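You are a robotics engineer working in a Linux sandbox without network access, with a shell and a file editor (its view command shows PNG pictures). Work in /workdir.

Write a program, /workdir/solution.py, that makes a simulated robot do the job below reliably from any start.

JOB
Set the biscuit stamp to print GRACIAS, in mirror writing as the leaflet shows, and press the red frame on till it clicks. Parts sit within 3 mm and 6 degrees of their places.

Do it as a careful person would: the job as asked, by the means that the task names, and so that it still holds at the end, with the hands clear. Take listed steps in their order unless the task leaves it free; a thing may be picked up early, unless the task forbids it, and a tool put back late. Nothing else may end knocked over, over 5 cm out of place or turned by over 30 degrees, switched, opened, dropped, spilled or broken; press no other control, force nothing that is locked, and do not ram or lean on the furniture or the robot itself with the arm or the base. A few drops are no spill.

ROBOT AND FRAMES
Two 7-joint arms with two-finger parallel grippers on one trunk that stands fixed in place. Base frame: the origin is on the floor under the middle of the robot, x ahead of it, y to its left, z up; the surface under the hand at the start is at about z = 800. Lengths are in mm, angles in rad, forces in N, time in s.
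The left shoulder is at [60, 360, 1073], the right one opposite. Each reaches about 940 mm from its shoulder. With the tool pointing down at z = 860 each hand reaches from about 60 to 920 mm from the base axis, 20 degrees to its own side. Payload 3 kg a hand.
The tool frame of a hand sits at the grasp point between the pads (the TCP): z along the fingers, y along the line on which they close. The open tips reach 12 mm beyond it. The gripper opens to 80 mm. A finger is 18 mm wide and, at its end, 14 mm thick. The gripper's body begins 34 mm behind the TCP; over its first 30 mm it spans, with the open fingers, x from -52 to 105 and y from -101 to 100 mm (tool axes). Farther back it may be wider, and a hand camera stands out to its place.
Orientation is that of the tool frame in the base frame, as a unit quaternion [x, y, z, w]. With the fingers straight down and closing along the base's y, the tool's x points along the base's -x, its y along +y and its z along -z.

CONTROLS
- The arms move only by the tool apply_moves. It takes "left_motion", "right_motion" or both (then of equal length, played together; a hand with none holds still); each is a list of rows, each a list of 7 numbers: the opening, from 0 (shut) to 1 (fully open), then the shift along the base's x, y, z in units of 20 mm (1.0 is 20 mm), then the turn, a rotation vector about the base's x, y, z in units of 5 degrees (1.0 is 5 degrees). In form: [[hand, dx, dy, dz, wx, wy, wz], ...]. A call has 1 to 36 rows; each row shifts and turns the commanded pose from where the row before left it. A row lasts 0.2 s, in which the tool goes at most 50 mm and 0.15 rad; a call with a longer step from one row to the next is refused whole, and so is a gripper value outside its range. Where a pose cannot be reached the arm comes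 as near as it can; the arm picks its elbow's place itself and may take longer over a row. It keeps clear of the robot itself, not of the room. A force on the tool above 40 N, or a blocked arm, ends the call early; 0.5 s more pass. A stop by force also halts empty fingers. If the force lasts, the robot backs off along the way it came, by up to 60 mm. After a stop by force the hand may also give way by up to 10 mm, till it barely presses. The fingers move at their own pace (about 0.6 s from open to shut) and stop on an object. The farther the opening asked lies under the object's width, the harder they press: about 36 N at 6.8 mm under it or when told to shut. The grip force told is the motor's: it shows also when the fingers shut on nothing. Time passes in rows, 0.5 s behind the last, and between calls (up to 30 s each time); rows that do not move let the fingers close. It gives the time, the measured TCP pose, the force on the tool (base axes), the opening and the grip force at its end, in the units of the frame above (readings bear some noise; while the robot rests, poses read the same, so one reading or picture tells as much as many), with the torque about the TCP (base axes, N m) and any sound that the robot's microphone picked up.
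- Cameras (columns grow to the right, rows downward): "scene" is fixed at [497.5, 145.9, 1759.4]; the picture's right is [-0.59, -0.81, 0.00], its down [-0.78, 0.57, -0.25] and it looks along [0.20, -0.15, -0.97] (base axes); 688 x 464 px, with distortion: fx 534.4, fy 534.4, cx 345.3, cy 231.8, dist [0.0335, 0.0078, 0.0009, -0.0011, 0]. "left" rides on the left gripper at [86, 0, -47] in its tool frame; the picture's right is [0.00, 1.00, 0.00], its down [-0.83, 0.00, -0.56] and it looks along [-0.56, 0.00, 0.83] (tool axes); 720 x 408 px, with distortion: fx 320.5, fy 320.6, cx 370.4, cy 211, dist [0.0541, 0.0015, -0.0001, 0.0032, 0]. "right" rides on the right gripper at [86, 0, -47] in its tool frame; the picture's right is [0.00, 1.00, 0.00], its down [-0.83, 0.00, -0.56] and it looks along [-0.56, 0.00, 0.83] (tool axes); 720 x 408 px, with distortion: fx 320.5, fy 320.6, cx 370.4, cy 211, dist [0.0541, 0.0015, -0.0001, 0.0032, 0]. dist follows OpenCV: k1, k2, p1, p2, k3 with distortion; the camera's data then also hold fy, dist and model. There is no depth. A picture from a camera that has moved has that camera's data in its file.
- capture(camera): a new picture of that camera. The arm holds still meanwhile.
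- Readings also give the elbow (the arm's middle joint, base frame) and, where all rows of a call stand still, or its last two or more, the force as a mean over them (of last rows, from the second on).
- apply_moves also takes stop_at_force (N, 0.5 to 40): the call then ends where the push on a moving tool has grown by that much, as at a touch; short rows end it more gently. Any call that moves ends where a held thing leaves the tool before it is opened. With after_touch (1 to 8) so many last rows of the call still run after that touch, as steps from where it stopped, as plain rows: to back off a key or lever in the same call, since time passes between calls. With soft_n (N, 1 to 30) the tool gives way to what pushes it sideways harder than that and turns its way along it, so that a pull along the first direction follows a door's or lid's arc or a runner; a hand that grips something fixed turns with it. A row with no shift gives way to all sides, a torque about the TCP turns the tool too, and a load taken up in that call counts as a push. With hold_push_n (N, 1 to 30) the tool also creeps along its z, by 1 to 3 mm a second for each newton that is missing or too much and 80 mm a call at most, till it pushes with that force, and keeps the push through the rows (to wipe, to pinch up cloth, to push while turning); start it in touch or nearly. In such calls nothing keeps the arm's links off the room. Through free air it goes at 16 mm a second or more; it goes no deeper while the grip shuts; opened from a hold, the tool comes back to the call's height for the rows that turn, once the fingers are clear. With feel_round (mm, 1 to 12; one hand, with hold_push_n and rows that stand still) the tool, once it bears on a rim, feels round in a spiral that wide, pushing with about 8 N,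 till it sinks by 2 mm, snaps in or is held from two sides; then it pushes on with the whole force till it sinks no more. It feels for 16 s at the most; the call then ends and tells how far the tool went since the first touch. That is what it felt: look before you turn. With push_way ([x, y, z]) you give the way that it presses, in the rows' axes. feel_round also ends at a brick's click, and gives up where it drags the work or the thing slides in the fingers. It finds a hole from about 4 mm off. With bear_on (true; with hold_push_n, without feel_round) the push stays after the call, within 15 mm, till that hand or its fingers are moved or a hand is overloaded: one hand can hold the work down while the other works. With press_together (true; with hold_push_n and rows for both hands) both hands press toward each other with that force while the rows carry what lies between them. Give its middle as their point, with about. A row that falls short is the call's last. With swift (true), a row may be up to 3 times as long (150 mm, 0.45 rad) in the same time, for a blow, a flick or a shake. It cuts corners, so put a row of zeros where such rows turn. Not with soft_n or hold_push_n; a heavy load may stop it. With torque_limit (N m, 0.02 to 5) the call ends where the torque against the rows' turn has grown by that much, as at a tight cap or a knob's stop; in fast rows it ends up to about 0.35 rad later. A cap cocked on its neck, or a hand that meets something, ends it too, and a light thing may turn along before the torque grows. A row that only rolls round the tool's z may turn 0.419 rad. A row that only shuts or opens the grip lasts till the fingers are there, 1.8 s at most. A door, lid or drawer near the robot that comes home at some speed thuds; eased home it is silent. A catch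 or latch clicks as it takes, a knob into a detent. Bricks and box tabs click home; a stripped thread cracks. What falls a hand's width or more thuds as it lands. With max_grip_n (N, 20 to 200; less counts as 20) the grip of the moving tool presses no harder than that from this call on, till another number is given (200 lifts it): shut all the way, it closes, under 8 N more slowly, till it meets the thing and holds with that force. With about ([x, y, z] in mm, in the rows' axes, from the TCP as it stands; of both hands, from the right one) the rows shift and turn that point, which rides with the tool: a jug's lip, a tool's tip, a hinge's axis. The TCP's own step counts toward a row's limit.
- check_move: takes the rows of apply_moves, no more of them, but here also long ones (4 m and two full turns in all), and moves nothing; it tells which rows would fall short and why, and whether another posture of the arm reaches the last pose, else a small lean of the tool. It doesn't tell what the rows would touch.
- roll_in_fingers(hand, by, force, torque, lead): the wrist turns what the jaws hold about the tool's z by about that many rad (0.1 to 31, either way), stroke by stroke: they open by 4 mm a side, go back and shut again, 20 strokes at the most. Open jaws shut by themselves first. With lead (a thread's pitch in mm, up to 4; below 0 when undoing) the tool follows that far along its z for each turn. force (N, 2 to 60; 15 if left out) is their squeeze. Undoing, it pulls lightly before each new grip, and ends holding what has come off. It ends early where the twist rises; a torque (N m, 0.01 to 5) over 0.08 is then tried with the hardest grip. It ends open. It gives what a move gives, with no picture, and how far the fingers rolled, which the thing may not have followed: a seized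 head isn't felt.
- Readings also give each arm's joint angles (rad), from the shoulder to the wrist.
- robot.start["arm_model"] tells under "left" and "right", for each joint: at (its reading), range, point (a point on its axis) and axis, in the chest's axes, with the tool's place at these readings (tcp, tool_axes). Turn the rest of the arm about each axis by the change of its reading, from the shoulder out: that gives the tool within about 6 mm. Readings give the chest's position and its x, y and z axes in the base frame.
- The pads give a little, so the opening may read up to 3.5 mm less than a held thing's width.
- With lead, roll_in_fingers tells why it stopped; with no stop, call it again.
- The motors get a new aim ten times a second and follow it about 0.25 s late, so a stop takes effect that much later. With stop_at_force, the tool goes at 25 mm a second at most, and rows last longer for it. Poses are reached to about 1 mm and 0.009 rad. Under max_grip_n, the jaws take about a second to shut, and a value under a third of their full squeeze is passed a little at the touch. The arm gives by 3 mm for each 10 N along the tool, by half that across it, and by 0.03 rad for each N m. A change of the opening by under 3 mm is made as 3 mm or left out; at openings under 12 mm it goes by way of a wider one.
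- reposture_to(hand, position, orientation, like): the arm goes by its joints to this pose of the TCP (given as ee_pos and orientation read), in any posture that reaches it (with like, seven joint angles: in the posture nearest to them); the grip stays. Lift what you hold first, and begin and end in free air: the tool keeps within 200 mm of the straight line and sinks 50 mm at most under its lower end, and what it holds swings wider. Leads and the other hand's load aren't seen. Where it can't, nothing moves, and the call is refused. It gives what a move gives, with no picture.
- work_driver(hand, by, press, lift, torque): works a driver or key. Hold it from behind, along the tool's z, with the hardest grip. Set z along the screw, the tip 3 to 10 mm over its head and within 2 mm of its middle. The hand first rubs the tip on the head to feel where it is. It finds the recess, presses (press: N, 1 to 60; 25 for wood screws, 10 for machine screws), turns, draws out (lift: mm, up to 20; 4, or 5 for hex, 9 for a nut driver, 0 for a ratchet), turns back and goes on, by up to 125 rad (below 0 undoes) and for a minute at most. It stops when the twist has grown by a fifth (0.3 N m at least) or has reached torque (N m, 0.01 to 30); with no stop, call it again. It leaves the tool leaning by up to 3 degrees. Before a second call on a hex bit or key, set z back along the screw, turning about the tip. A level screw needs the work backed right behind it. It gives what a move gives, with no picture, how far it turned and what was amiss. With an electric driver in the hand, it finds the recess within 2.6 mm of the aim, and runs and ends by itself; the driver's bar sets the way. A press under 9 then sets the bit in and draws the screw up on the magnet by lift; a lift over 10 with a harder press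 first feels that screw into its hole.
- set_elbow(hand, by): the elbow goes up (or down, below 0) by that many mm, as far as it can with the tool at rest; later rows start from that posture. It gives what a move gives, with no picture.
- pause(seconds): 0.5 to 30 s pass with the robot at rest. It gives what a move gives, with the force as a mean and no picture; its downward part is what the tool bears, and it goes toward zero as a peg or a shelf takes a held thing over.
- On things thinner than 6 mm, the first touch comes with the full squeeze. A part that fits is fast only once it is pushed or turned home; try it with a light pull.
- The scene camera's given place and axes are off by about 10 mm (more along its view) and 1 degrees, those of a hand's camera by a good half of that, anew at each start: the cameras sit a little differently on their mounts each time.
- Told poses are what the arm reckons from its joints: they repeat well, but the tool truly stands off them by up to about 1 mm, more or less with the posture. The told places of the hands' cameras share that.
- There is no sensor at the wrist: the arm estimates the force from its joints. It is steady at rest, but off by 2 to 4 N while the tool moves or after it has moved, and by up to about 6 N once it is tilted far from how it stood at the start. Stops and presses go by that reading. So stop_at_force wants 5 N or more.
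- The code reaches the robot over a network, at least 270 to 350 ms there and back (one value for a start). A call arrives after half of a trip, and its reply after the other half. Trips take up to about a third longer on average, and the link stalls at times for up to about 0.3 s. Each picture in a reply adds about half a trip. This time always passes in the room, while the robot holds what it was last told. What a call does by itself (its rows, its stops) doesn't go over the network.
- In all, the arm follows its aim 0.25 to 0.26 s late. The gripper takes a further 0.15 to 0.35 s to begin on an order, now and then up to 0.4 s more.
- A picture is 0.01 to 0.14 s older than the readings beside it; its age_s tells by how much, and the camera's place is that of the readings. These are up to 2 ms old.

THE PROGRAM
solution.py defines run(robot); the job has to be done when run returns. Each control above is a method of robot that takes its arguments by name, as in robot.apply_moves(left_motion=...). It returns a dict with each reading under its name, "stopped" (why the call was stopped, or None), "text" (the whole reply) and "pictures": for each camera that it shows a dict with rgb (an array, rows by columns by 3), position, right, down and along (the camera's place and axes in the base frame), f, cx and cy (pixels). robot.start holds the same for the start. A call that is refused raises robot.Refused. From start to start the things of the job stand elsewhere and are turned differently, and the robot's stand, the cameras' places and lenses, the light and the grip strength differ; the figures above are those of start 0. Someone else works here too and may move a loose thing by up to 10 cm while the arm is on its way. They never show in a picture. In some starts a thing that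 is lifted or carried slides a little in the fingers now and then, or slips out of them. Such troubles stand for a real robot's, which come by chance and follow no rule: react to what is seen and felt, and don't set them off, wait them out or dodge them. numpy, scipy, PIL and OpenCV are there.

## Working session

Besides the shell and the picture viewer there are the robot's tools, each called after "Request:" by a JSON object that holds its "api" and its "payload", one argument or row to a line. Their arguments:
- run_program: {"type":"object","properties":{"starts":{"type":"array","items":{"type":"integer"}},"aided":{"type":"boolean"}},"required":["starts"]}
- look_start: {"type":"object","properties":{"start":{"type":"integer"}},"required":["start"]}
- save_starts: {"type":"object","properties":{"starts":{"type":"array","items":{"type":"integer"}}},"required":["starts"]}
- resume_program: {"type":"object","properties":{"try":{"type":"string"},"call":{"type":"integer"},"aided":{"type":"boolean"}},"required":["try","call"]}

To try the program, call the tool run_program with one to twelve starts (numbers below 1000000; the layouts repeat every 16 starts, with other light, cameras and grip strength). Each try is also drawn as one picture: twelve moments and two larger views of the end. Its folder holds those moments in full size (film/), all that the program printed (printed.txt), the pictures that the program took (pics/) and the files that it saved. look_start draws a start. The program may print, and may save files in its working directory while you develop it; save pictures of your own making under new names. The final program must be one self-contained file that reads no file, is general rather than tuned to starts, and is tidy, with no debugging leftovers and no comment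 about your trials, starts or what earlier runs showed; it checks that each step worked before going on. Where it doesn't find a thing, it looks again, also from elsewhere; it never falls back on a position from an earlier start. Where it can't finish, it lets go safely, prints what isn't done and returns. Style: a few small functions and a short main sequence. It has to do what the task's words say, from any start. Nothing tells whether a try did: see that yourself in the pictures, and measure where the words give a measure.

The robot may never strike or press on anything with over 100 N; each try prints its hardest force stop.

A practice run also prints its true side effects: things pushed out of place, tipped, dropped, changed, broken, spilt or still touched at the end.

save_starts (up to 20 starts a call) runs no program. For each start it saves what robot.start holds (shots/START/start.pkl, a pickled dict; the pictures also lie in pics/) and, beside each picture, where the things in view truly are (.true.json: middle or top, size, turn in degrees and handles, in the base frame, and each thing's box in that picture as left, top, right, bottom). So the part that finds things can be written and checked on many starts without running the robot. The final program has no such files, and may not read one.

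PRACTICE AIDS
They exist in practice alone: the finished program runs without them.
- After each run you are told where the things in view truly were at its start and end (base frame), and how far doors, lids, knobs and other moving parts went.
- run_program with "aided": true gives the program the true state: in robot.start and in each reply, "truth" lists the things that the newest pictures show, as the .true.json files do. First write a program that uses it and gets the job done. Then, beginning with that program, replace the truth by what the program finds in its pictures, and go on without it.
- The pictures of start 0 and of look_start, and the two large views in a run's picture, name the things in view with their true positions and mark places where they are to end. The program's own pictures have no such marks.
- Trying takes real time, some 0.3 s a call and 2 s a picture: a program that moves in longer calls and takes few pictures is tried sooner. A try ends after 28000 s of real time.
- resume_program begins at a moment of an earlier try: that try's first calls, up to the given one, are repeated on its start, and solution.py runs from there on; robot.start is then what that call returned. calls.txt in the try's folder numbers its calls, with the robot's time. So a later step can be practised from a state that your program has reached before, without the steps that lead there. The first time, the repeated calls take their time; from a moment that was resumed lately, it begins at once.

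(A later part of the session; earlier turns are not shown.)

```bash
cd /workdir && cat src/a_geom.py src/d_arm.py
```

```text
"""Set the biscuit stamp to GRACIAS and press its frame on.

Lengths are in mm, angles in degrees, and poses are 4 x 4 matrices in the base frame.
"""
from collections import Counter, namedtuple
from contextlib import suppress
from copy import copy
from itertools import product

import cv2
import numpy as np
from numpy.linalg import inv, norm
from scipy.ndimage import map_coordinates
from scipy.spatial.transform import Rotation

WORD = "GRACIAS"
TABLE = 800.0
ROUNDS = 14


class Trouble(Exception):
    """A step did not go as planned."""


class NoWay(Trouble):
    """A step can't be planned as things stand."""


# ---------------------------------------------------------------- geometry

def shift(x=0.0, y=0.0, z=0.0):
    T = np.eye(4)
    T[:3, 3] = x, y, z
    return T


def turn(x=0.0, y=0.0, z=0.0):
    T = np.eye(4)
    T[:3, :3] = cv2.Rodrigues(np.radians([x, y, z]))[0]
    return T


def placed(T, point):
    """The orientation of T at another point."""
    return shift(*(point - T[:3, 3])) @ T


def nudged(T, step):
    """T shifted by step[:3] and turned about its origin by step[3:], in base axes."""
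    return placed(turn(*step[3:]) @ T, T[:3, 3] + step[:3])


def step_between(A, B):
    spin = Rotation.from_matrix(B[:3, :3] @ A[:3, :3].T).as_rotvec()
    return np.r_[B[:3, 3] - A[:3, 3], np.degrees(spin)]


def apply(T, points):
    return np.asarray(points) @ T[:3, :3].T + T[:3, 3]


def dot(a, b):
    return (a * b).sum(-1, keepdims=True)


def unit(a):
    return a / norm(a, axis=-1, keepdims=True)


def lean_of(T):
    """The angle between the z axis of T and straight up."""
    return np.degrees(np.arccos(np.clip(T[2, 2], -1, 1)))


def box(x, y, z0, z1):
    return (-x, -y, z0), (x, y, z1)


def walls(x, y, inner_x, inner_y, z0, z1):
    """The four boxes round an opening."""
    return [((-x, -y, z0), (x, -inner_y, z1)), ((-x, inner_y, z0), (x, y, z1)),
            ((-x, -y, z0), (-inner_x, y, z1)), ((inner_x, -y, z0), (x, y, z1))]


def corners(boxes):
    return np.array([c for low, high in boxes for c in product(*zip(low, high))], float)


def lattice(low, high, gap):
    """Points on the faces of a box."""
    axes = [np.linspace(a, b, int(np.ceil((b - a) / gap)) + 1) for a, b in zip(low, high)]
    points = np.array(list(product(*axes)))
    return points[((points == low) | (points == high)).any(1)]


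DOWN = turn(y=180)


# ---------------------------------------------------------------- room to move

class Relief:
    """The height of whatever stands on the table, as a map with 1 mm cells."""

    CORNER, SIZE = np.array([-100.0, -900.0]), (1400, 1800)

    def __init__(self, heights=None):
        self.heights = np.full(self.SIZE, TABLE, np.float32) if heights is None else heights.copy()

    def add(self, points):
        """Fill the outline of these points up to the highest of them."""
        outline = cv2.convexHull(np.round(points[:, 1::-1] - self.CORNER[::-1]).astype(np.int32))
        patch = cv2.fillConvexPoly(np.zeros(self.SIZE, np.float32), outline, points[:, 2].max())
        np.maximum(self.heights, patch, out=self.heights)

    def among(self, things):
        """A copy with these things on it, widened by a narrow and by a wide margin."""
        relief = Relief(self.heights)
        for thing in things:
            for part in thing.shape.boxes:
                relief.add(apply(thing.pose, corners([part])))
        relief.narrow, relief.wide = (cv2.dilate(relief.heights, disc(r)) for r in (2, 8))
        return relief

    def under(self, points, heights):
        """How high the map is under each point."""
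        i, j = (np.round(points[..., k] - self.CORNER[k]).astype(int).clip(0, self.SIZE[k] - 1) for k in (0, 1))
        return heights[i, j]

    def room(self, poses, points, heights):
        """For each pose, the least height of its points over the map."""
        points = points @ poses[:, :3, :3].transpose(0, 2, 1) + poses[:, None, :3, 3]
        return (points[..., 2] - self.under(points, heights)).min(-1)


def disc(radius):
    return cv2.getStructuringElement(cv2.MORPH_ELLIPSE, (2 * radius + 1, 2 * radius + 1))


def finger_points(opening):
    """Points on both fingers in the tool frame; the fingers thicken toward the hand."""
    points = lattice((-9, 0, -34), (9, 1, 12), 6)
    points[:, 1] = opening / 2 + points[:, 1] * np.interp(points[:, 2], (-34, -6, 12), (28, 16, 14))
    return np.r_[points, points * (1, -1, 1)]


HAND = np.concatenate([lattice(*box(21, 102, -46, -34), 14), lattice(*box(32, 102, -100, -46), 28),
                       lattice((-52, -18, -80), (-30, 18, -35), 16), lattice((72, -20, -80), (110, 20, -39), 14),
                       lattice(*box(58, 58, -280, -100), 60)])
BALL = 100 * unit(lattice(*box(1, 1, -1, 1), 0.5))
JOINT = np.array([(x, y, -55.0 if x or y else -80.0) for x, y in product((-60, 0, 60), repeat=2)])


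# ---------------------------------------------------------------- arms

class Arm:
    """One arm with its hand and camera."""

    REACH, UPPER, FORE = 704.0, 326.6, 392.8
    UNITS = np.array([20.0, 20.0, 20.0, 5.0, 5.0, 5.0])

    def __init__(self, robot, name):
        self.robot, self.name, self.camera = robot, name, Camera(robot, name)
        model = robot.start["arm_model"][name]
        self.shoulder = np.add(robot.start["chest position"], model["point"][0])
        self.side = np.sign(self.shoulder[1])
        self.sense = np.sign([model["axis"][0][2], -np.dot(model["axis"][6], model["tool_axes"][2])])
        self.twists = np.sort(np.degrees(model["range"][6]) * self.sense[1]) + (16, -16)
        self.read(robot.start)
        self.eye = inv(self.pose) @ told_pose(robot.start["pictures"][name])
        self.aim, self.settled, self.opening = self.pose, 3, 80.0
        self.load = self.hold = self.grasp = None

    def read(self, reply):
        self.pose = shift(*reply[self.name + "_ee_pos"])
        self.pose[:3, :3] = Rotation.from_quat(reply[self.name + "_orientation"]).as_matrix()
        self.width, self.joints, self.elbow = (reply[self.name + key] for key in ("_width", "_joint angles", "_elbow"))
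        self.text = reply["text"]

    def look(self):
        """A picture from the hand. Its camera's axes are told more finely than the tool's, its place less well."""
        view = self.camera.look()
        self.pose = placed(view.told @ inv(self.eye), self.pose[:3, 3])
        view.told = self.pose @ self.eye
        for finger in np.split(finger_points(self.width), 2):
            view.cover(apply(self.pose, finger))
        if self.load:
            self.load.pose = self.pose @ self.hold
        return view

    def look_past_load(self):
        return self.look().without(self.load) if self.load else self.look()

    def mask(self, view):
        """Mark what this arm hides from another camera."""
        wrist = self.posture(self.pose[None])[0][0]
        stops = [self.shoulder - (0, 0, 300), self.shoulder, self.elbow, wrist, *apply(self.pose, [(0, 0, -207), (0, 0, -50)])]
        for point in np.linspace(stops[:-1], stops[1:], 8).reshape(-1, 3):
            if apply(inv(view.pose), point)[2] > 110:
                view.cover(point + BALL)

    def measure_load(self, view):
        """See how the load sits in the fingers: as it was taken or sunk a little, unless it has clearly moved further."""
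        view, shape, half = copy(view), self.load.shape, self.grasp.width / 2 + 0.3
        view.told = self.eye
        view.uncover()
        fingers = [Thing(Shape("finger", [box(8.5, 14, -34, 11.5)]), shift(y=side * (half + 14))) for side in (-1, 1)]

        def support(thing):
            return redness(thing, [view]) if shape is FRAME else plainness(thing, view)

        sunk = [shift(z=z) @ self.hold for z in (0, -1, 1.5, 3)]
        pivots = np.array([0, -1, 1]) * 170 / shape.corners.max()
        moved = [shift(x, 0, z) @ turn(y=a) @ self.hold for x, z, a in product((0, -3, 3), (0, -3, 3), pivots)]
        fits = [best_fit(shape, sunk, [view], CLOSE[2:], fingers, support, firmness=(5, 0.3, 1.5, 1.5, 15, 1.5)),
                best_fit(shape, moved, [view], CLOSE, fingers, support, firmness=(0.3, 0.3, 0.3, 1.5, 0.3, 1.5))]
        merits = [agreement + support(thing) for thing, agreement in fits]
        found, agreement = fits[int(merits[1] > merits[0] + 0.15)]
        note('load', agreement, step_between(self.hold, found.pose), *([] if found is fits[1][0] else ['alt', fits[1][1], step_between(self.hold, fits[1][0].pose)[::2]]), fits[0][1])
        if max(agreement for _, agreement in fits) < 0.42:
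            raise Trouble("the %s sits askew in the fingers" % shape.name)
        self.hold, self.load.pose = found.pose, self.pose @ found.pose

    def bearing(self, poses):
        return np.degrees(np.arctan2(poses[:, 1, 3] - self.shoulder[1], poses[:, 0, 3] - self.shoulder[0]))

    def coordinates(self, poses):
        """Place, swing from straight down, and yaw as the wrist can take it."""
        spin = Rotation.from_matrix(poses[:, :3, :3] @ DOWN[:3, :3])
        yaw = 2 * np.arctan2(*spin.as_quat()[:, 2:].T)
        swing = (spin * Rotation.from_rotvec(np.outer(-yaw, (0, 0, 1)))).as_rotvec()
        least = self.bearing(poses) + self.twists.mean() - 180
        return np.c_[poses[:, :3, 3], np.degrees(swing[:, :2]), least + (np.degrees(yaw) - least) % 360]

    def posture(self, poses):
        """For each pose, wrist, elbow and forearm axis with the elbow on top."""
        axis = poses[:, :3, 2]
        knuckle = poses[:, :3, 3] - 207 * axis
        forearm = knuckle - self.shoulder
        for _ in range(4):
            wrist = knuckle - 88 * unit(forearm - axis * dot(forearm, axis))
            span, out = norm(wrist - self.shoulder, axis=1)[:, None], unit(wrist - self.shoulder)
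            up = unit((0, 0, 1) - out * out[:, 2:])
            run = (span ** 2 + self.UPPER ** 2 - self.FORE ** 2) / (2 * span)
            rise = np.sqrt(np.maximum(self.UPPER ** 2 - run ** 2, 0))
            slope = np.arctan2(rise, span - run) + 0.21
            forearm = out * np.cos(slope) - up * np.sin(slope)
        return wrist, self.shoulder + out * run + up * rise, forearm

    def slack(self, poses):
        """For each pose, what is left to the arm's nearest limit, in mm or degrees."""
        wrist, _, forearm = self.posture(poses)
        span = norm(wrist - self.shoulder, axis=1)
        bend = np.degrees(np.arccos(dot(forearm, poses[:, :3, 2])[:, 0]))
        twist = np.degrees(np.arctan2(dot(forearm, poses[:, :3, 1]), -dot(forearm, poses[:, :3, 0])))[:, 0]
        twist = (-twist - self.twists.mean() + 180) % 360 + self.twists.mean() - 180
        plain = self.coordinates(poses)[:, 5] - self.bearing(poses)
        return np.min([self.REACH - span, span - 260, bend - 24, 115 - abs(twist - plain),
                       twist - self.twists[0], self.twists[1] - twist, 260 + self.side * poses[:, 1, 3]], 0)

    def elbow_room(self, poses, relief):
        """For each pose, how far upper arm and forearm stay above everything."""
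        wrist, elbow, _ = self.posture(poses)
        links = np.r_[np.linspace(wrist, elbow, 9), np.linspace(elbow, self.shoulder, 7)[1:4]][:, :, None] + JOINT
        return (links[..., 2] - relief.under(links, relief.wide)).min((0, 2))

    def room(self, poses, relief, opening):
        """For each pose, how far fingers, hand and arm stay above everything, margins taken off."""
        return np.min([relief.room(poses, finger_points(opening), relief.narrow) - 1.5,
                       relief.room(poses, HAND, relief.wide) - 3, self.elbow_room(poses, relief)], 0)

    def sag(self):
        """How much lower the load may come to hang: the block is heavy enough to swing in a grip off its middle."""
        return 2 * abs(self.grasp.pose[0, 3]) if self.load and self.load.shape.name == "block" else 0

    def clearance(self, poses, relief):
        """The room of the hand as it is now, with what it holds."""
        room = self.room(poses, relief, max(self.width, self.opening))
        if self.load:
            room = np.minimum(room, relief.room(poses, apply(self.hold, self.load.shape.hull), relief.wide) - self.sag())
        return room

    @staticmethod
    def line(stops, detail=1):
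        """Poses along straight lines through these coordinates, so many to a row."""
        steps = []
        for a, b in zip(stops, stops[1:]):
            rows = max(norm((b - a)[:3]) / 40, (norm((b - a)[3:5]) + abs(b - a)[5]) / 7.5, 1)
            steps += list(np.linspace(a, b, detail * int(np.ceil(rows)) + 1)[1:])
        return np.array([shift(*q[:3]) @ turn(*q[3:5]) @ turn(z=q[5]) @ DOWN for q in steps])

    def route(self, goal, relief):
        """The shortest of a few ways to the goal that keeps the hand and its load clear."""
        ends = self.coordinates(np.array([self.pose, goal]))
        ways = [ends]
        for height, inset in product((890, 920, 960, 1020, 1110, 1160), (0, 0.12, 0.3)):
            over = [np.r_[q[:2] + inset * (self.shoulder[:2] - q[:2]), max(q[2], height), q[3:]] for q in ends]
            erect = [q * (1, 1, 1, 0, 0, 1) for q in over]
            ways += [[ends[0], *over, ends[1]], [ends[0], *erect, ends[1]]]
        for way in sorted(ways, key=lambda w: abs(np.diff(w, axis=0)).sum()):
            poses = np.r_[[self.pose], self.line(way, 4)]
            room = self.clearance(poses, relief)
            gone = np.r_[0, norm(np.diff(poses[:, :3, 3], axis=0), axis=1).cumsum()]
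            need = np.minimum(np.minimum(room[0] + gone / 8, room[-1] + (gone[-1] - gone) / 8) - 1, 14)
            if (room >= need).all() and self.slack(poses).min() > min(-8, self.slack(poses[:1])[0] - 1):
                return self.line(way)
        raise Trouble("the %s hand finds no free way" % self.name)

    def follow(self, poses, **options):
        """Move through the poses, one a row, and tell whether the arm came through unhindered."""
        rows = []
        for T in [*poses, poses[-1]]:
            step = np.round(step_between(self.aim, T) / self.UNITS, 2)
            self.aim = nudged(self.aim, step * self.UNITS)
            rows.append([self.opening / 80, *step.tolist()])
        for first in range(0, len(rows), 36):
            reply = self.robot.apply_moves(**{self.name + "_motion": rows[first:first + 36]}, **options)
            self.read(reply)
            if reply["stopped"] or "out of reach" in self.text:
                self.aim, self.settled = self.pose, 0
                self.check_load()
                return False
        # Rows count from the commanded pose, which is not told: it is averaged from the readings.
        self.settled = min(self.settled + 1, 4)
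        self.aim = nudged(self.aim, step_between(self.aim, self.pose) / self.settled)
        self.check_load()
        return True

    def check_load(self):
        if self.load and "left the tool" in self.text:
            self.grip(0)
        if self.load and self.width < 0.4 * self.grasp.width:
            lost, self.load = self.load, None
            raise Trouble("the %s slipped out of the fingers" % lost.shape.name)

    def unwind(self, relief):
        """Bring an elbow that has strayed back on top, the sooner the nearer it is to something, if the hand has room."""
        stray, here = abs(self.joints[2]), self.pose[None]
        allowed = np.clip(self.elbow_room(here, relief)[0] / 250, 0.12, 0.35)
        if stray < allowed or self.clearance(here, relief)[0] < 20 + 40 * stray ** 2:
            return
        bearing = self.bearing(here)[0]
        first, last = np.radians([bearing, self.coordinates(here)[0, 5] - bearing]) * self.sense
        try:
            self.read(self.robot.reposture_to(
                hand=self.name, position=self.pose[:3, 3].tolist(), like=[first, 0.3, 0, self.joints[3], 0, 1.3, last],
                orientation=Rotation.from_matrix(self.pose[:3, :3]).as_quat().tolist()))
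            self.aim, self.settled = self.pose, 0
        except self.robot.Refused:
            pass

    def go(self, goal, relief):
        """Move to the goal through free air."""
        for _ in range(2):
            self.follow(self.route(goal, relief))
            self.unwind(relief)
            if norm(step_between(self.pose, goal)) < 4:
                return
        raise Trouble("the %s hand did not get where it should" % self.name)

    def slide(self, goal, **options):
        """Move straight to the goal."""
        return self.follow(self.line(self.coordinates(np.array([self.pose, goal]))), **options)

    def lower(self, goal, step, force):
        """Move straight to the goal in short rows, and tell whether nothing was in the way."""
        way = step_between(self.pose, goal)
        count = int(max(norm(way[:3]) / step, norm(way[3:]) / 4)) + 1
        return self.follow([nudged(self.pose, way * (k + 1) / count) for k in range(count)], stop_at_force=force)

    def grip(self, opening):
        self.opening = opening
        self.read(self.robot.apply_moves(**{self.name + "_motion": [[opening / 80, 0, 0, 0, 0, 0, 0]]}))

    def seize(self, thing, grasp):
        """Shut the fingers on a thing, which comes to their middle, and make sure that they hold it."""
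        self.grip(0)
        note('width', self.width, grasp.width)
        if abs(self.width - grasp.width) > (3 if grasp.neat else min(9, 0.6 * grasp.width)):
            self.grip(grasp.opening)
            raise Trouble("the fingers did not get hold of the " + thing.shape.name)
        x, _, z = apply(inv(self.pose) @ thing.pose, grasp.squared[:3, 3])
        self.load, self.grasp, self.hold = thing, grasp, shift(x, 0, z) @ inv(grasp.squared)

    def rise(self):
        """Take a hand that is down among the parts straight up."""
        if self.pose[2, 3] < TABLE + 110 + self.sag():
            self.slide(shift(z=50 + self.sag()) @ self.pose)

    def park(self, relief):
        goal = shift(620, 480 * self.side, 1130) @ turn(z=-90 * self.side) @ DOWN
        if norm(step_between(self.pose, goal)) > 4:
            self.go(goal, relief)

    def lookouts(self, point, distances, relief):
        """Poses within reach from which the camera looks at the point."""
        poses = []
        for distance, yaw, pitch, roll in product(distances, range(0, 360, 15), (-10, 5, 20, 34), (-15, 0, 15)):
            T = turn(z=yaw) @ DOWN @ turn(roll, pitch)
            poses.append(placed(T, point - apply(T @ self.eye, (0, 0, distance))))
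        poses = np.array(poses)
        poses = poses[self.slack(poses) > 5]
        return poses[self.clearance(poses, relief) > 20] if len(poses) else poses
```

```bash
cd /workdir && cat src/e_plan.py
```

```text
# ---------------------------------------------------------------- planning

# The tool's pose on the part, and that pose once the pads have squared the part up.
Grasp = namedtuple("Grasp", "pose squared width opening cost neat")


def grasps(axis, width, low, high, lifts, steepness=(-2, 2)):
    """Grasps that close along one axis of a part and keep the finger tips from passing a box."""
    middle, half, found = np.add(high, low) / 2, np.subtract(high, low) / 2, []
    for angle, y, lift in product(range(0, 360, 10), np.eye(3)[axis] * [[1], [-1]], lifts):
        z = apply(turn(*angle * y), np.eye(3)[axis - 1])
        T = shift(*middle + np.clip(2 * z, -1, 1) * (half - 12 * abs(z) - 9 * abs(np.cross(y, z))) - lift * z)
        T[:3, :3] = np.c_[np.cross(y, z), y, z]
        if steepness[0] < -z[2] < steepness[1]:
            found.append(Grasp(T, T, width, width + 12, 0.8 * lift / max(*lifts, 1), True))
    return found


def askew(grasp, roll, yaw, x):
    """A grasp whose pads meet a tile at an angle or off its middle; good enough to get it out of a tight place."""
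    skew = np.hypot(roll, yaw)
    opening, cost = 3 * round((grasp.width + 9 + skew / 5) / 3), grasp.cost + (skew / 16) ** 2 + abs(x) / 8
    return Grasp(grasp.pose @ turn(roll, 0, yaw) @ shift(x), grasp.pose, grasp.width, opening, cost, False)


def touch(T, opening, side):
    """The hand turned like T, with the lowest edge of a finger tip on the origin."""
    tip = np.array([0, side * (opening / 2 + 7), 12]) - np.sign(T[2, :3].round(2)) * (9, 7 if side else 14, 0)
    return Grasp(placed(T, -apply(T, tip)), None, 0, opening, abs(side) / 2 + 4 * abs(T[2, 1]), False)


def block_grasps():
    """Across the wood, at its middle or toward an end; else at an angle across the tray, which swings the block round."""
    found = []
    for x in (0, -35, 35, -70, 70):
        wood = grasps(1, 56, (x - 12, 0, -30), (x + 12, 0, -12), (0, 7), (0.75, 2))
        tray = grasps(1, 35, (0.9 * x - 10, 0, -10), (0.9 * x + 10, 0, 0), (0,), (0.75, 2))
        found += [g._replace(cost=g.cost + abs(x) / 35) for g in wood]
        for g, yaw in product(tray, range(-30, 31, 15)):
            pose = placed(turn(z=yaw) @ g.pose, g.pose[:3, 3])
            found.append(Grasp(pose, g.pose, 35, 50 + abs(yaw) // 2, 3 + abs(yaw) / 15, False))
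    return found


def frame_grasps():
    """Across the frame from above or below, on a long wall, or on an end wall. Only its middle will do for pressing it on."""
    found = grasps(1, 44, (-12, 0, 5), (12, 0, 19), (0, 4, 9), (0.8, 2))
    found += grasps(1, 44, (-12, 0, 0), (12, 0, 14), (0, 4, 8), (-2, -0.8))
    for end in (-1, 1):
        across = grasps(1, 44, (55 * end - 12, 0, 5), (55 * end + 12, 0, 19), (0, 4, 9), (0.8, 2))
        side = [g for g in grasps(2, 19.3, (55 * end - 9, -10, 10), (55 * end + 9, 10, 10), (17,)) if abs(g.pose[1, 2]) > 0.9]
        wall = (grasps(0, 8.5, (81.2 * end, -11, 8), (81.2 * end, 11, 19), (0,), (0.9, 2))
                + grasps(0, 3.8, (83.6 * end, -12, 0), (83.6 * end, 12, 14), (0,), (-2, -0.7)))
        found += [g._replace(neat=False, cost=g.cost + (g.width < 10)) for g in across + side + wall]
    return found


GRASPS = {
    "tile": grasps(1, 22, (-10, 0, 14), (10, 0, 20), (0,), (0.7, 2)) + grasps(1, 22, (-6, 0, 13), (6, 0, 20), (0,), (0.4, 0.7))
    + grasps(1, 26, (-5, 0, 1), (5, 0, 21), (0, 5), (-2, 0.4))
    + grasps(0, 18, (0, -7, 6), (0, 7, 17), (0, 4, 8)) + grasps(2, 23.5, (-5, -7, 11.7), (5, 7, 11.7), (0, 5)),
    "block": block_grasps(),
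    "frame": frame_grasps(),
}
ASKEW = [askew(*choice) for choice in product(GRASPS["tile"], (-22, -11, 0, 11, 22), (-30, -15, 0, 15, 30), (-3, 0, 3))]
TOUCHES = [touch(turn(z=yaw) @ DOWN @ turn(roll, pitch), *finger)
           for yaw, roll, pitch, finger in product(range(0, 360, 15), *[range(-48, 49, 8)] * 2, ((0, 0), (80, -1), (80, 1)))]


def merits(arms, poses, choices, relief, most_lean=47):
    """For each arm, pose of a part and grasp: how good the hand's pose is, or minus infinity."""
    tools = np.array(poses)[:, None] @ np.array([g.pose for g in choices])
    openings = np.array([g.opening for g in choices])
    lean = np.degrees(np.arccos(np.clip(-tools[..., 2, 2], -1, 1)))
    merit = np.full((len(arms), *lean.shape), -np.inf)
    for (arm, mine), opening in product(zip(arms, merit), set(openings)):
        wanted = np.argwhere((lean < most_lean) & (openings == opening))
        for first in range(0, len(wanted), 500):
            chosen = tuple(wanted[first:first + 500].T)
            slack, room = arm.slack(tools[chosen]), arm.room(tools[chosen], relief, opening)
            good = np.minimum(slack, 25) / 20 + np.minimum(room, 6) / 8 - (lean[chosen] / 25) ** 2 - 2
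            mine[chosen] = np.where((slack > 0) & (room > 0), good, -np.inf)
    return merit - [g.cost for g in choices]


def offers(arms, thing, relief, least=-np.inf):
    """The best grasps, of at least this merit, at which a thing can be taken where it is; and their merits for each arm."""
    for choices in [GRASPS[thing.shape.name]] + [ASKEW] * (thing.shape is TILE):
        merit = merits(arms, [thing.pose], choices, relief)[:, 0]
        best = [i for i in np.argsort(-merit.max(0))[:80] if merit[:, i].max() > least]
        if best:
            return [choices[i] for i in best], merit[:, best]
    raise NoWay("no hand can get at the " + thing.shape.name)


def free_spots(board, relief, count):
    """Level places far from all else, near the middle of the arms' reach."""
    points = apply(board.pose, grid(np.arange(-200, 201, 20), np.arange(-260, 101, 20), 0)).reshape(-1, 3)
    points[:, 2] = surface(board, points)
    around = points[:, None] + grid(*[np.arange(-120, 121, 6)] * 2, 0).reshape(-1, 3)
    rise, away = relief.under(around, relief.narrow) - around[..., 2], norm(around - points[:, None], axis=2)
    space = np.where(abs(rise) > 4, np.where(rise > 15, away, 2 * away), 120).min(1)
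    merit, spots = np.minimum(space, 90) - norm(points[:, :2] - (620, 0), axis=1) / 8, []
    for _ in range(count):
        spots.append(points[merit.argmax()])
        merit[norm(points - spots[-1], axis=1) < 90] = -np.inf
    return spots


def level_places(shape, board, relief):
    """Places where a long part rests on one level; those near the middle of the arms' reach and with room round them first."""
    low, high = shape.corners.min(0), shape.corners.max(0)
    areas = np.array([grid(np.linspace(-1, 1, 30) * (high[0] + margin), np.linspace(-1, 1, 15) * (high[1] + margin), 0)
                      for margin in (4, 13, 22)])
    places = []
    for x, y, yaw in product(range(-160, 161, 20), range(-240, 101, 20), range(-90, 270 if shape is FRAME else 91, 15)):
        T = board.pose @ shift(x, y) @ turn(z=yaw)
        T[2, 3] = level = surface(board, T[:3, 3])
        tight = relief.under(apply(T, areas), relief.narrow).max((1, 2)) > level + 3
        if not tight[0] and relief.under(apply(T, areas[0]), relief.heights).min() > level - 3:
            cost = norm(T[:2, 3] - (600, 0)) + 0.7 * abs((yaw + 90) % 180 - 90) - 5 * level + 60 * tight.sum()
            places.append((cost, T @ shift(z=-low[2])))
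    return [T for _, T in sorted(places, key=lambda place: place[0])]


def spare_places(shape, board, relief, rests=RESTS[:1]):
    """Free places to put a part down."""
    if shape is not TILE:
        return level_places(shape, board, relief)[:150 if len(rests) > 1 else 16]
    return [resting(turn(z=yaw) @ rest, spot, spot[2])
            for spot, rest, yaw in product(free_spots(board, relief, 6), rests, range(0, 360, 30))]


def leanings(T):
    """The poses from which a tile tips over into this one."""
    axes = [axis for axis in np.eye(3) if abs(axis @ T[2, :3]) < 0.5]
    middle, lowest = apply(T, MIDDLE), apply(T, TILE.corners)[:, 2].min()
    return [resting(T @ turn(*angle * axis), middle, lowest) for axis, angle in product(axes, (-20, 20))]


def way_stations(arms, shape, goals, board, relief):
    """The goals, then the places from which one move leads there, then those two moves off; each with its worth."""
    worth = np.zeros(len(goals))
    yield goals, worth
    stops, choices = spare_places(shape, board, relief, RESTS[:5]), [g for g in GRASPS[shape.name] if g.neat and g.cost < 0.5]
    lifting = merits(arms, stops, choices, relief)
    for _ in range(3):
        values = (lifting + (merits(arms, goals, choices, relief) + worth[:, None]).max(1, keepdims=True)).max((0, 2))
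        found = [(T, value) for T, value in zip(stops, values) if np.isfinite(value)]
        found += [(leaning, value - 0.5) for T, value in found if shape is TILE for leaning in leanings(T)]
        if not found:
            return
        goals, worth = map(np.array, zip(*found))
        yield goals, worth


def plan(thing, arms, choices, merit, goals, board, relief):
    """The next move that brings a thing nearer to a goal: arm, grasp, where to take it, and whether that is a goal.

    Where no grasp suits both ends, the thing is set down on the way; a tile may be let go leaning, to tip over.
    """
    up = abs(thing.pose[2, :3]).argmax()
    for moves, (places, worth) in enumerate(way_stations(arms, thing.shape, goals, board, relief)):
        total = merits(arms, places, [g._replace(pose=g.squared) for g in choices], relief) + worth[:, None] + merit[:, None]
        plain = [T[2, up] * np.sign(thing.pose[2, up]) > 0.99 and apply(T, thing.shape.corners)[:, 2].min() < TABLE + 20
                 for T in places]
        total[:, ~np.array(plain)[:, None] & ~np.array([g.neat for g in choices])] = -np.inf
        total[:, [moves > 0 and sits_at(thing, [settled(T)], 10, 10) for T in places]] = -np.inf
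        if np.isfinite(total).any():
            arm, place, grasp = np.unravel_index(total.argmax(), total.shape)
            return arms[arm], choices[grasp], places[place], moves == 0
    raise NoWay("no hand can take the %s where it has to go" % thing.shape.name)


def top_of(thing, way):
    """Where a finger presses to draw a part this way: on the frame's rim, or behind a tile's middle so that it does not tip."""
    points = apply(thing.pose, thing.shape.points)
    if thing.shape is TILE:
        return shift(*(apply(thing.pose, MIDDLE) - 3 * unit(way))[:2], points[:, 2].max())
    return shift(*points[norm(points - points.mean(0) - 15 * unit(way) - (0, 0, 40), axis=1).argmin()])


def ease(arms, thing, relief):
    """The merit of the best grasp on a thing, as far as it makes a difference."""
    return np.clip(merits(arms, [thing.pose], GRASPS[thing.shape.name], relief).max(), -6, -1)


def plan_drag(thing, arms, board, relief):
    """Arm, touch and way with which a finger tip can draw a part from a tight place to a better one."""
    def worth(T):
        return ease(arms, Thing(thing.shape, T), relief) - norm(T[:3, 3] - board.place) / 60

    middle, now, options = apply(thing.pose, MIDDLE), worth(thing.pose), []
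    at_start = merits(arms, [top_of(thing, np.array([0, 0, 1]))], TOUCHES, relief, 56).max((0, 1))
    touches = [TOUCHES[i] for i in np.argsort(-at_start)[:500]]
    for angle, length in product(range(0, 360, 15), (15, 30, 60)):
        way = length * (board.pose @ turn(z=angle))[:3, 0]
        steps = np.array([shift(*share * way) for share in np.linspace(0, 1, 7)])
        room, gain = relief.room(steps @ thing.pose, thing.shape.points, relief.narrow), worth(steps[-1] @ thing.pose) - now
        if gain > 0.15 and room.min() > min(room[0], 0) - 3 and surface(board, middle + way) == surface(board, middle):
            merit = merits(arms, steps[::3] @ top_of(thing, way), touches, relief, 56).min(1)
            arm, choice = np.unravel_index(merit.argmax(), merit.shape)
            options.append((merit.max() + gain, arms[arm], touches[choice], way))
    if not any(np.isfinite(option[0]) for option in options):
        raise NoWay("no finger can get at the " + thing.shape.name)
    return max(options, key=lambda option: option[0])[1:]


def plan_handover(giver, taker, relief):
    """A pose in the air at which the other hand can take the frame by its top, beside the hand that holds it; and that grasp."""
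    end, options = -55 if giver.grasp.pose[0, 3] > 0 else 55, []
    poses = np.array([shift(x, 0, z) @ turn(-90 * taker.side) @ turn(z=spin)
                      for x, z, spin in product(range(400, 701, 50), range(980, 1101, 40), range(0, 360, 30))])
    for grasp in (g for g in GRASPS["frame"] if norm(g.pose[:3, 3] - (end, 0, 17)) < 1):
        hands = (giver, poses @ inv(giver.hold)), (taker, poses @ grasp.pose), (taker, poses @ grasp.pose @ shift(z=-60))
        merit = np.min([np.minimum(arm.slack(T), arm.room(T, relief, 80) - 15) for arm, T in hands], 0).clip(max=25)
        merit = np.where(merit > 0, merit - poses[:, 2, 3] / 10, -np.inf)
        options.append((merit.max(), poses[merit.argmax()], grasp))
    merit, pose, grasp = max(options, key=lambda option: option[0])
    if not np.isfinite(merit):
        raise Trouble("the hands can't pass the frame to each other")
    return pose, grasp


def handy(arms, pose, relief):
    """Whether the hands can set the letters and the frame with ease on a block at this pose."""
    block = Thing(BLOCK, pose)
    letters = merits(arms, [pockets(block, i)[0] for i in range(len(WORD))], [g for g in GRASPS["tile"] if g.width == 22], relief)
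    return min(letters.max((0, 2)).min(), merits(arms, seats(block), [g for g in GRASPS["frame"] if g.neat], relief).max()) > -2


def pockets(block, index):
    """The poses in which a letter of the word may sit."""
    return [block.pose @ shift(POCKETS[index], 0, -9) @ turn(z=yaw) for yaw in (0, 180)[:1 + (WORD[index] in REVERSIBLE)]]


def seats(block):
    """The poses in which the frame may sit."""
    return [block.pose @ shift(z=-12) @ turn(z=yaw) for yaw in (0, 180)]


def sits_at(thing, poses, distance=3, angle=6):
    steps = np.array([step_between(T, thing.pose) for T in poses])
    return ((norm(steps[:, :3], axis=1) < distance) & (norm(steps[:, 3:], axis=1) < angle)).any()
```

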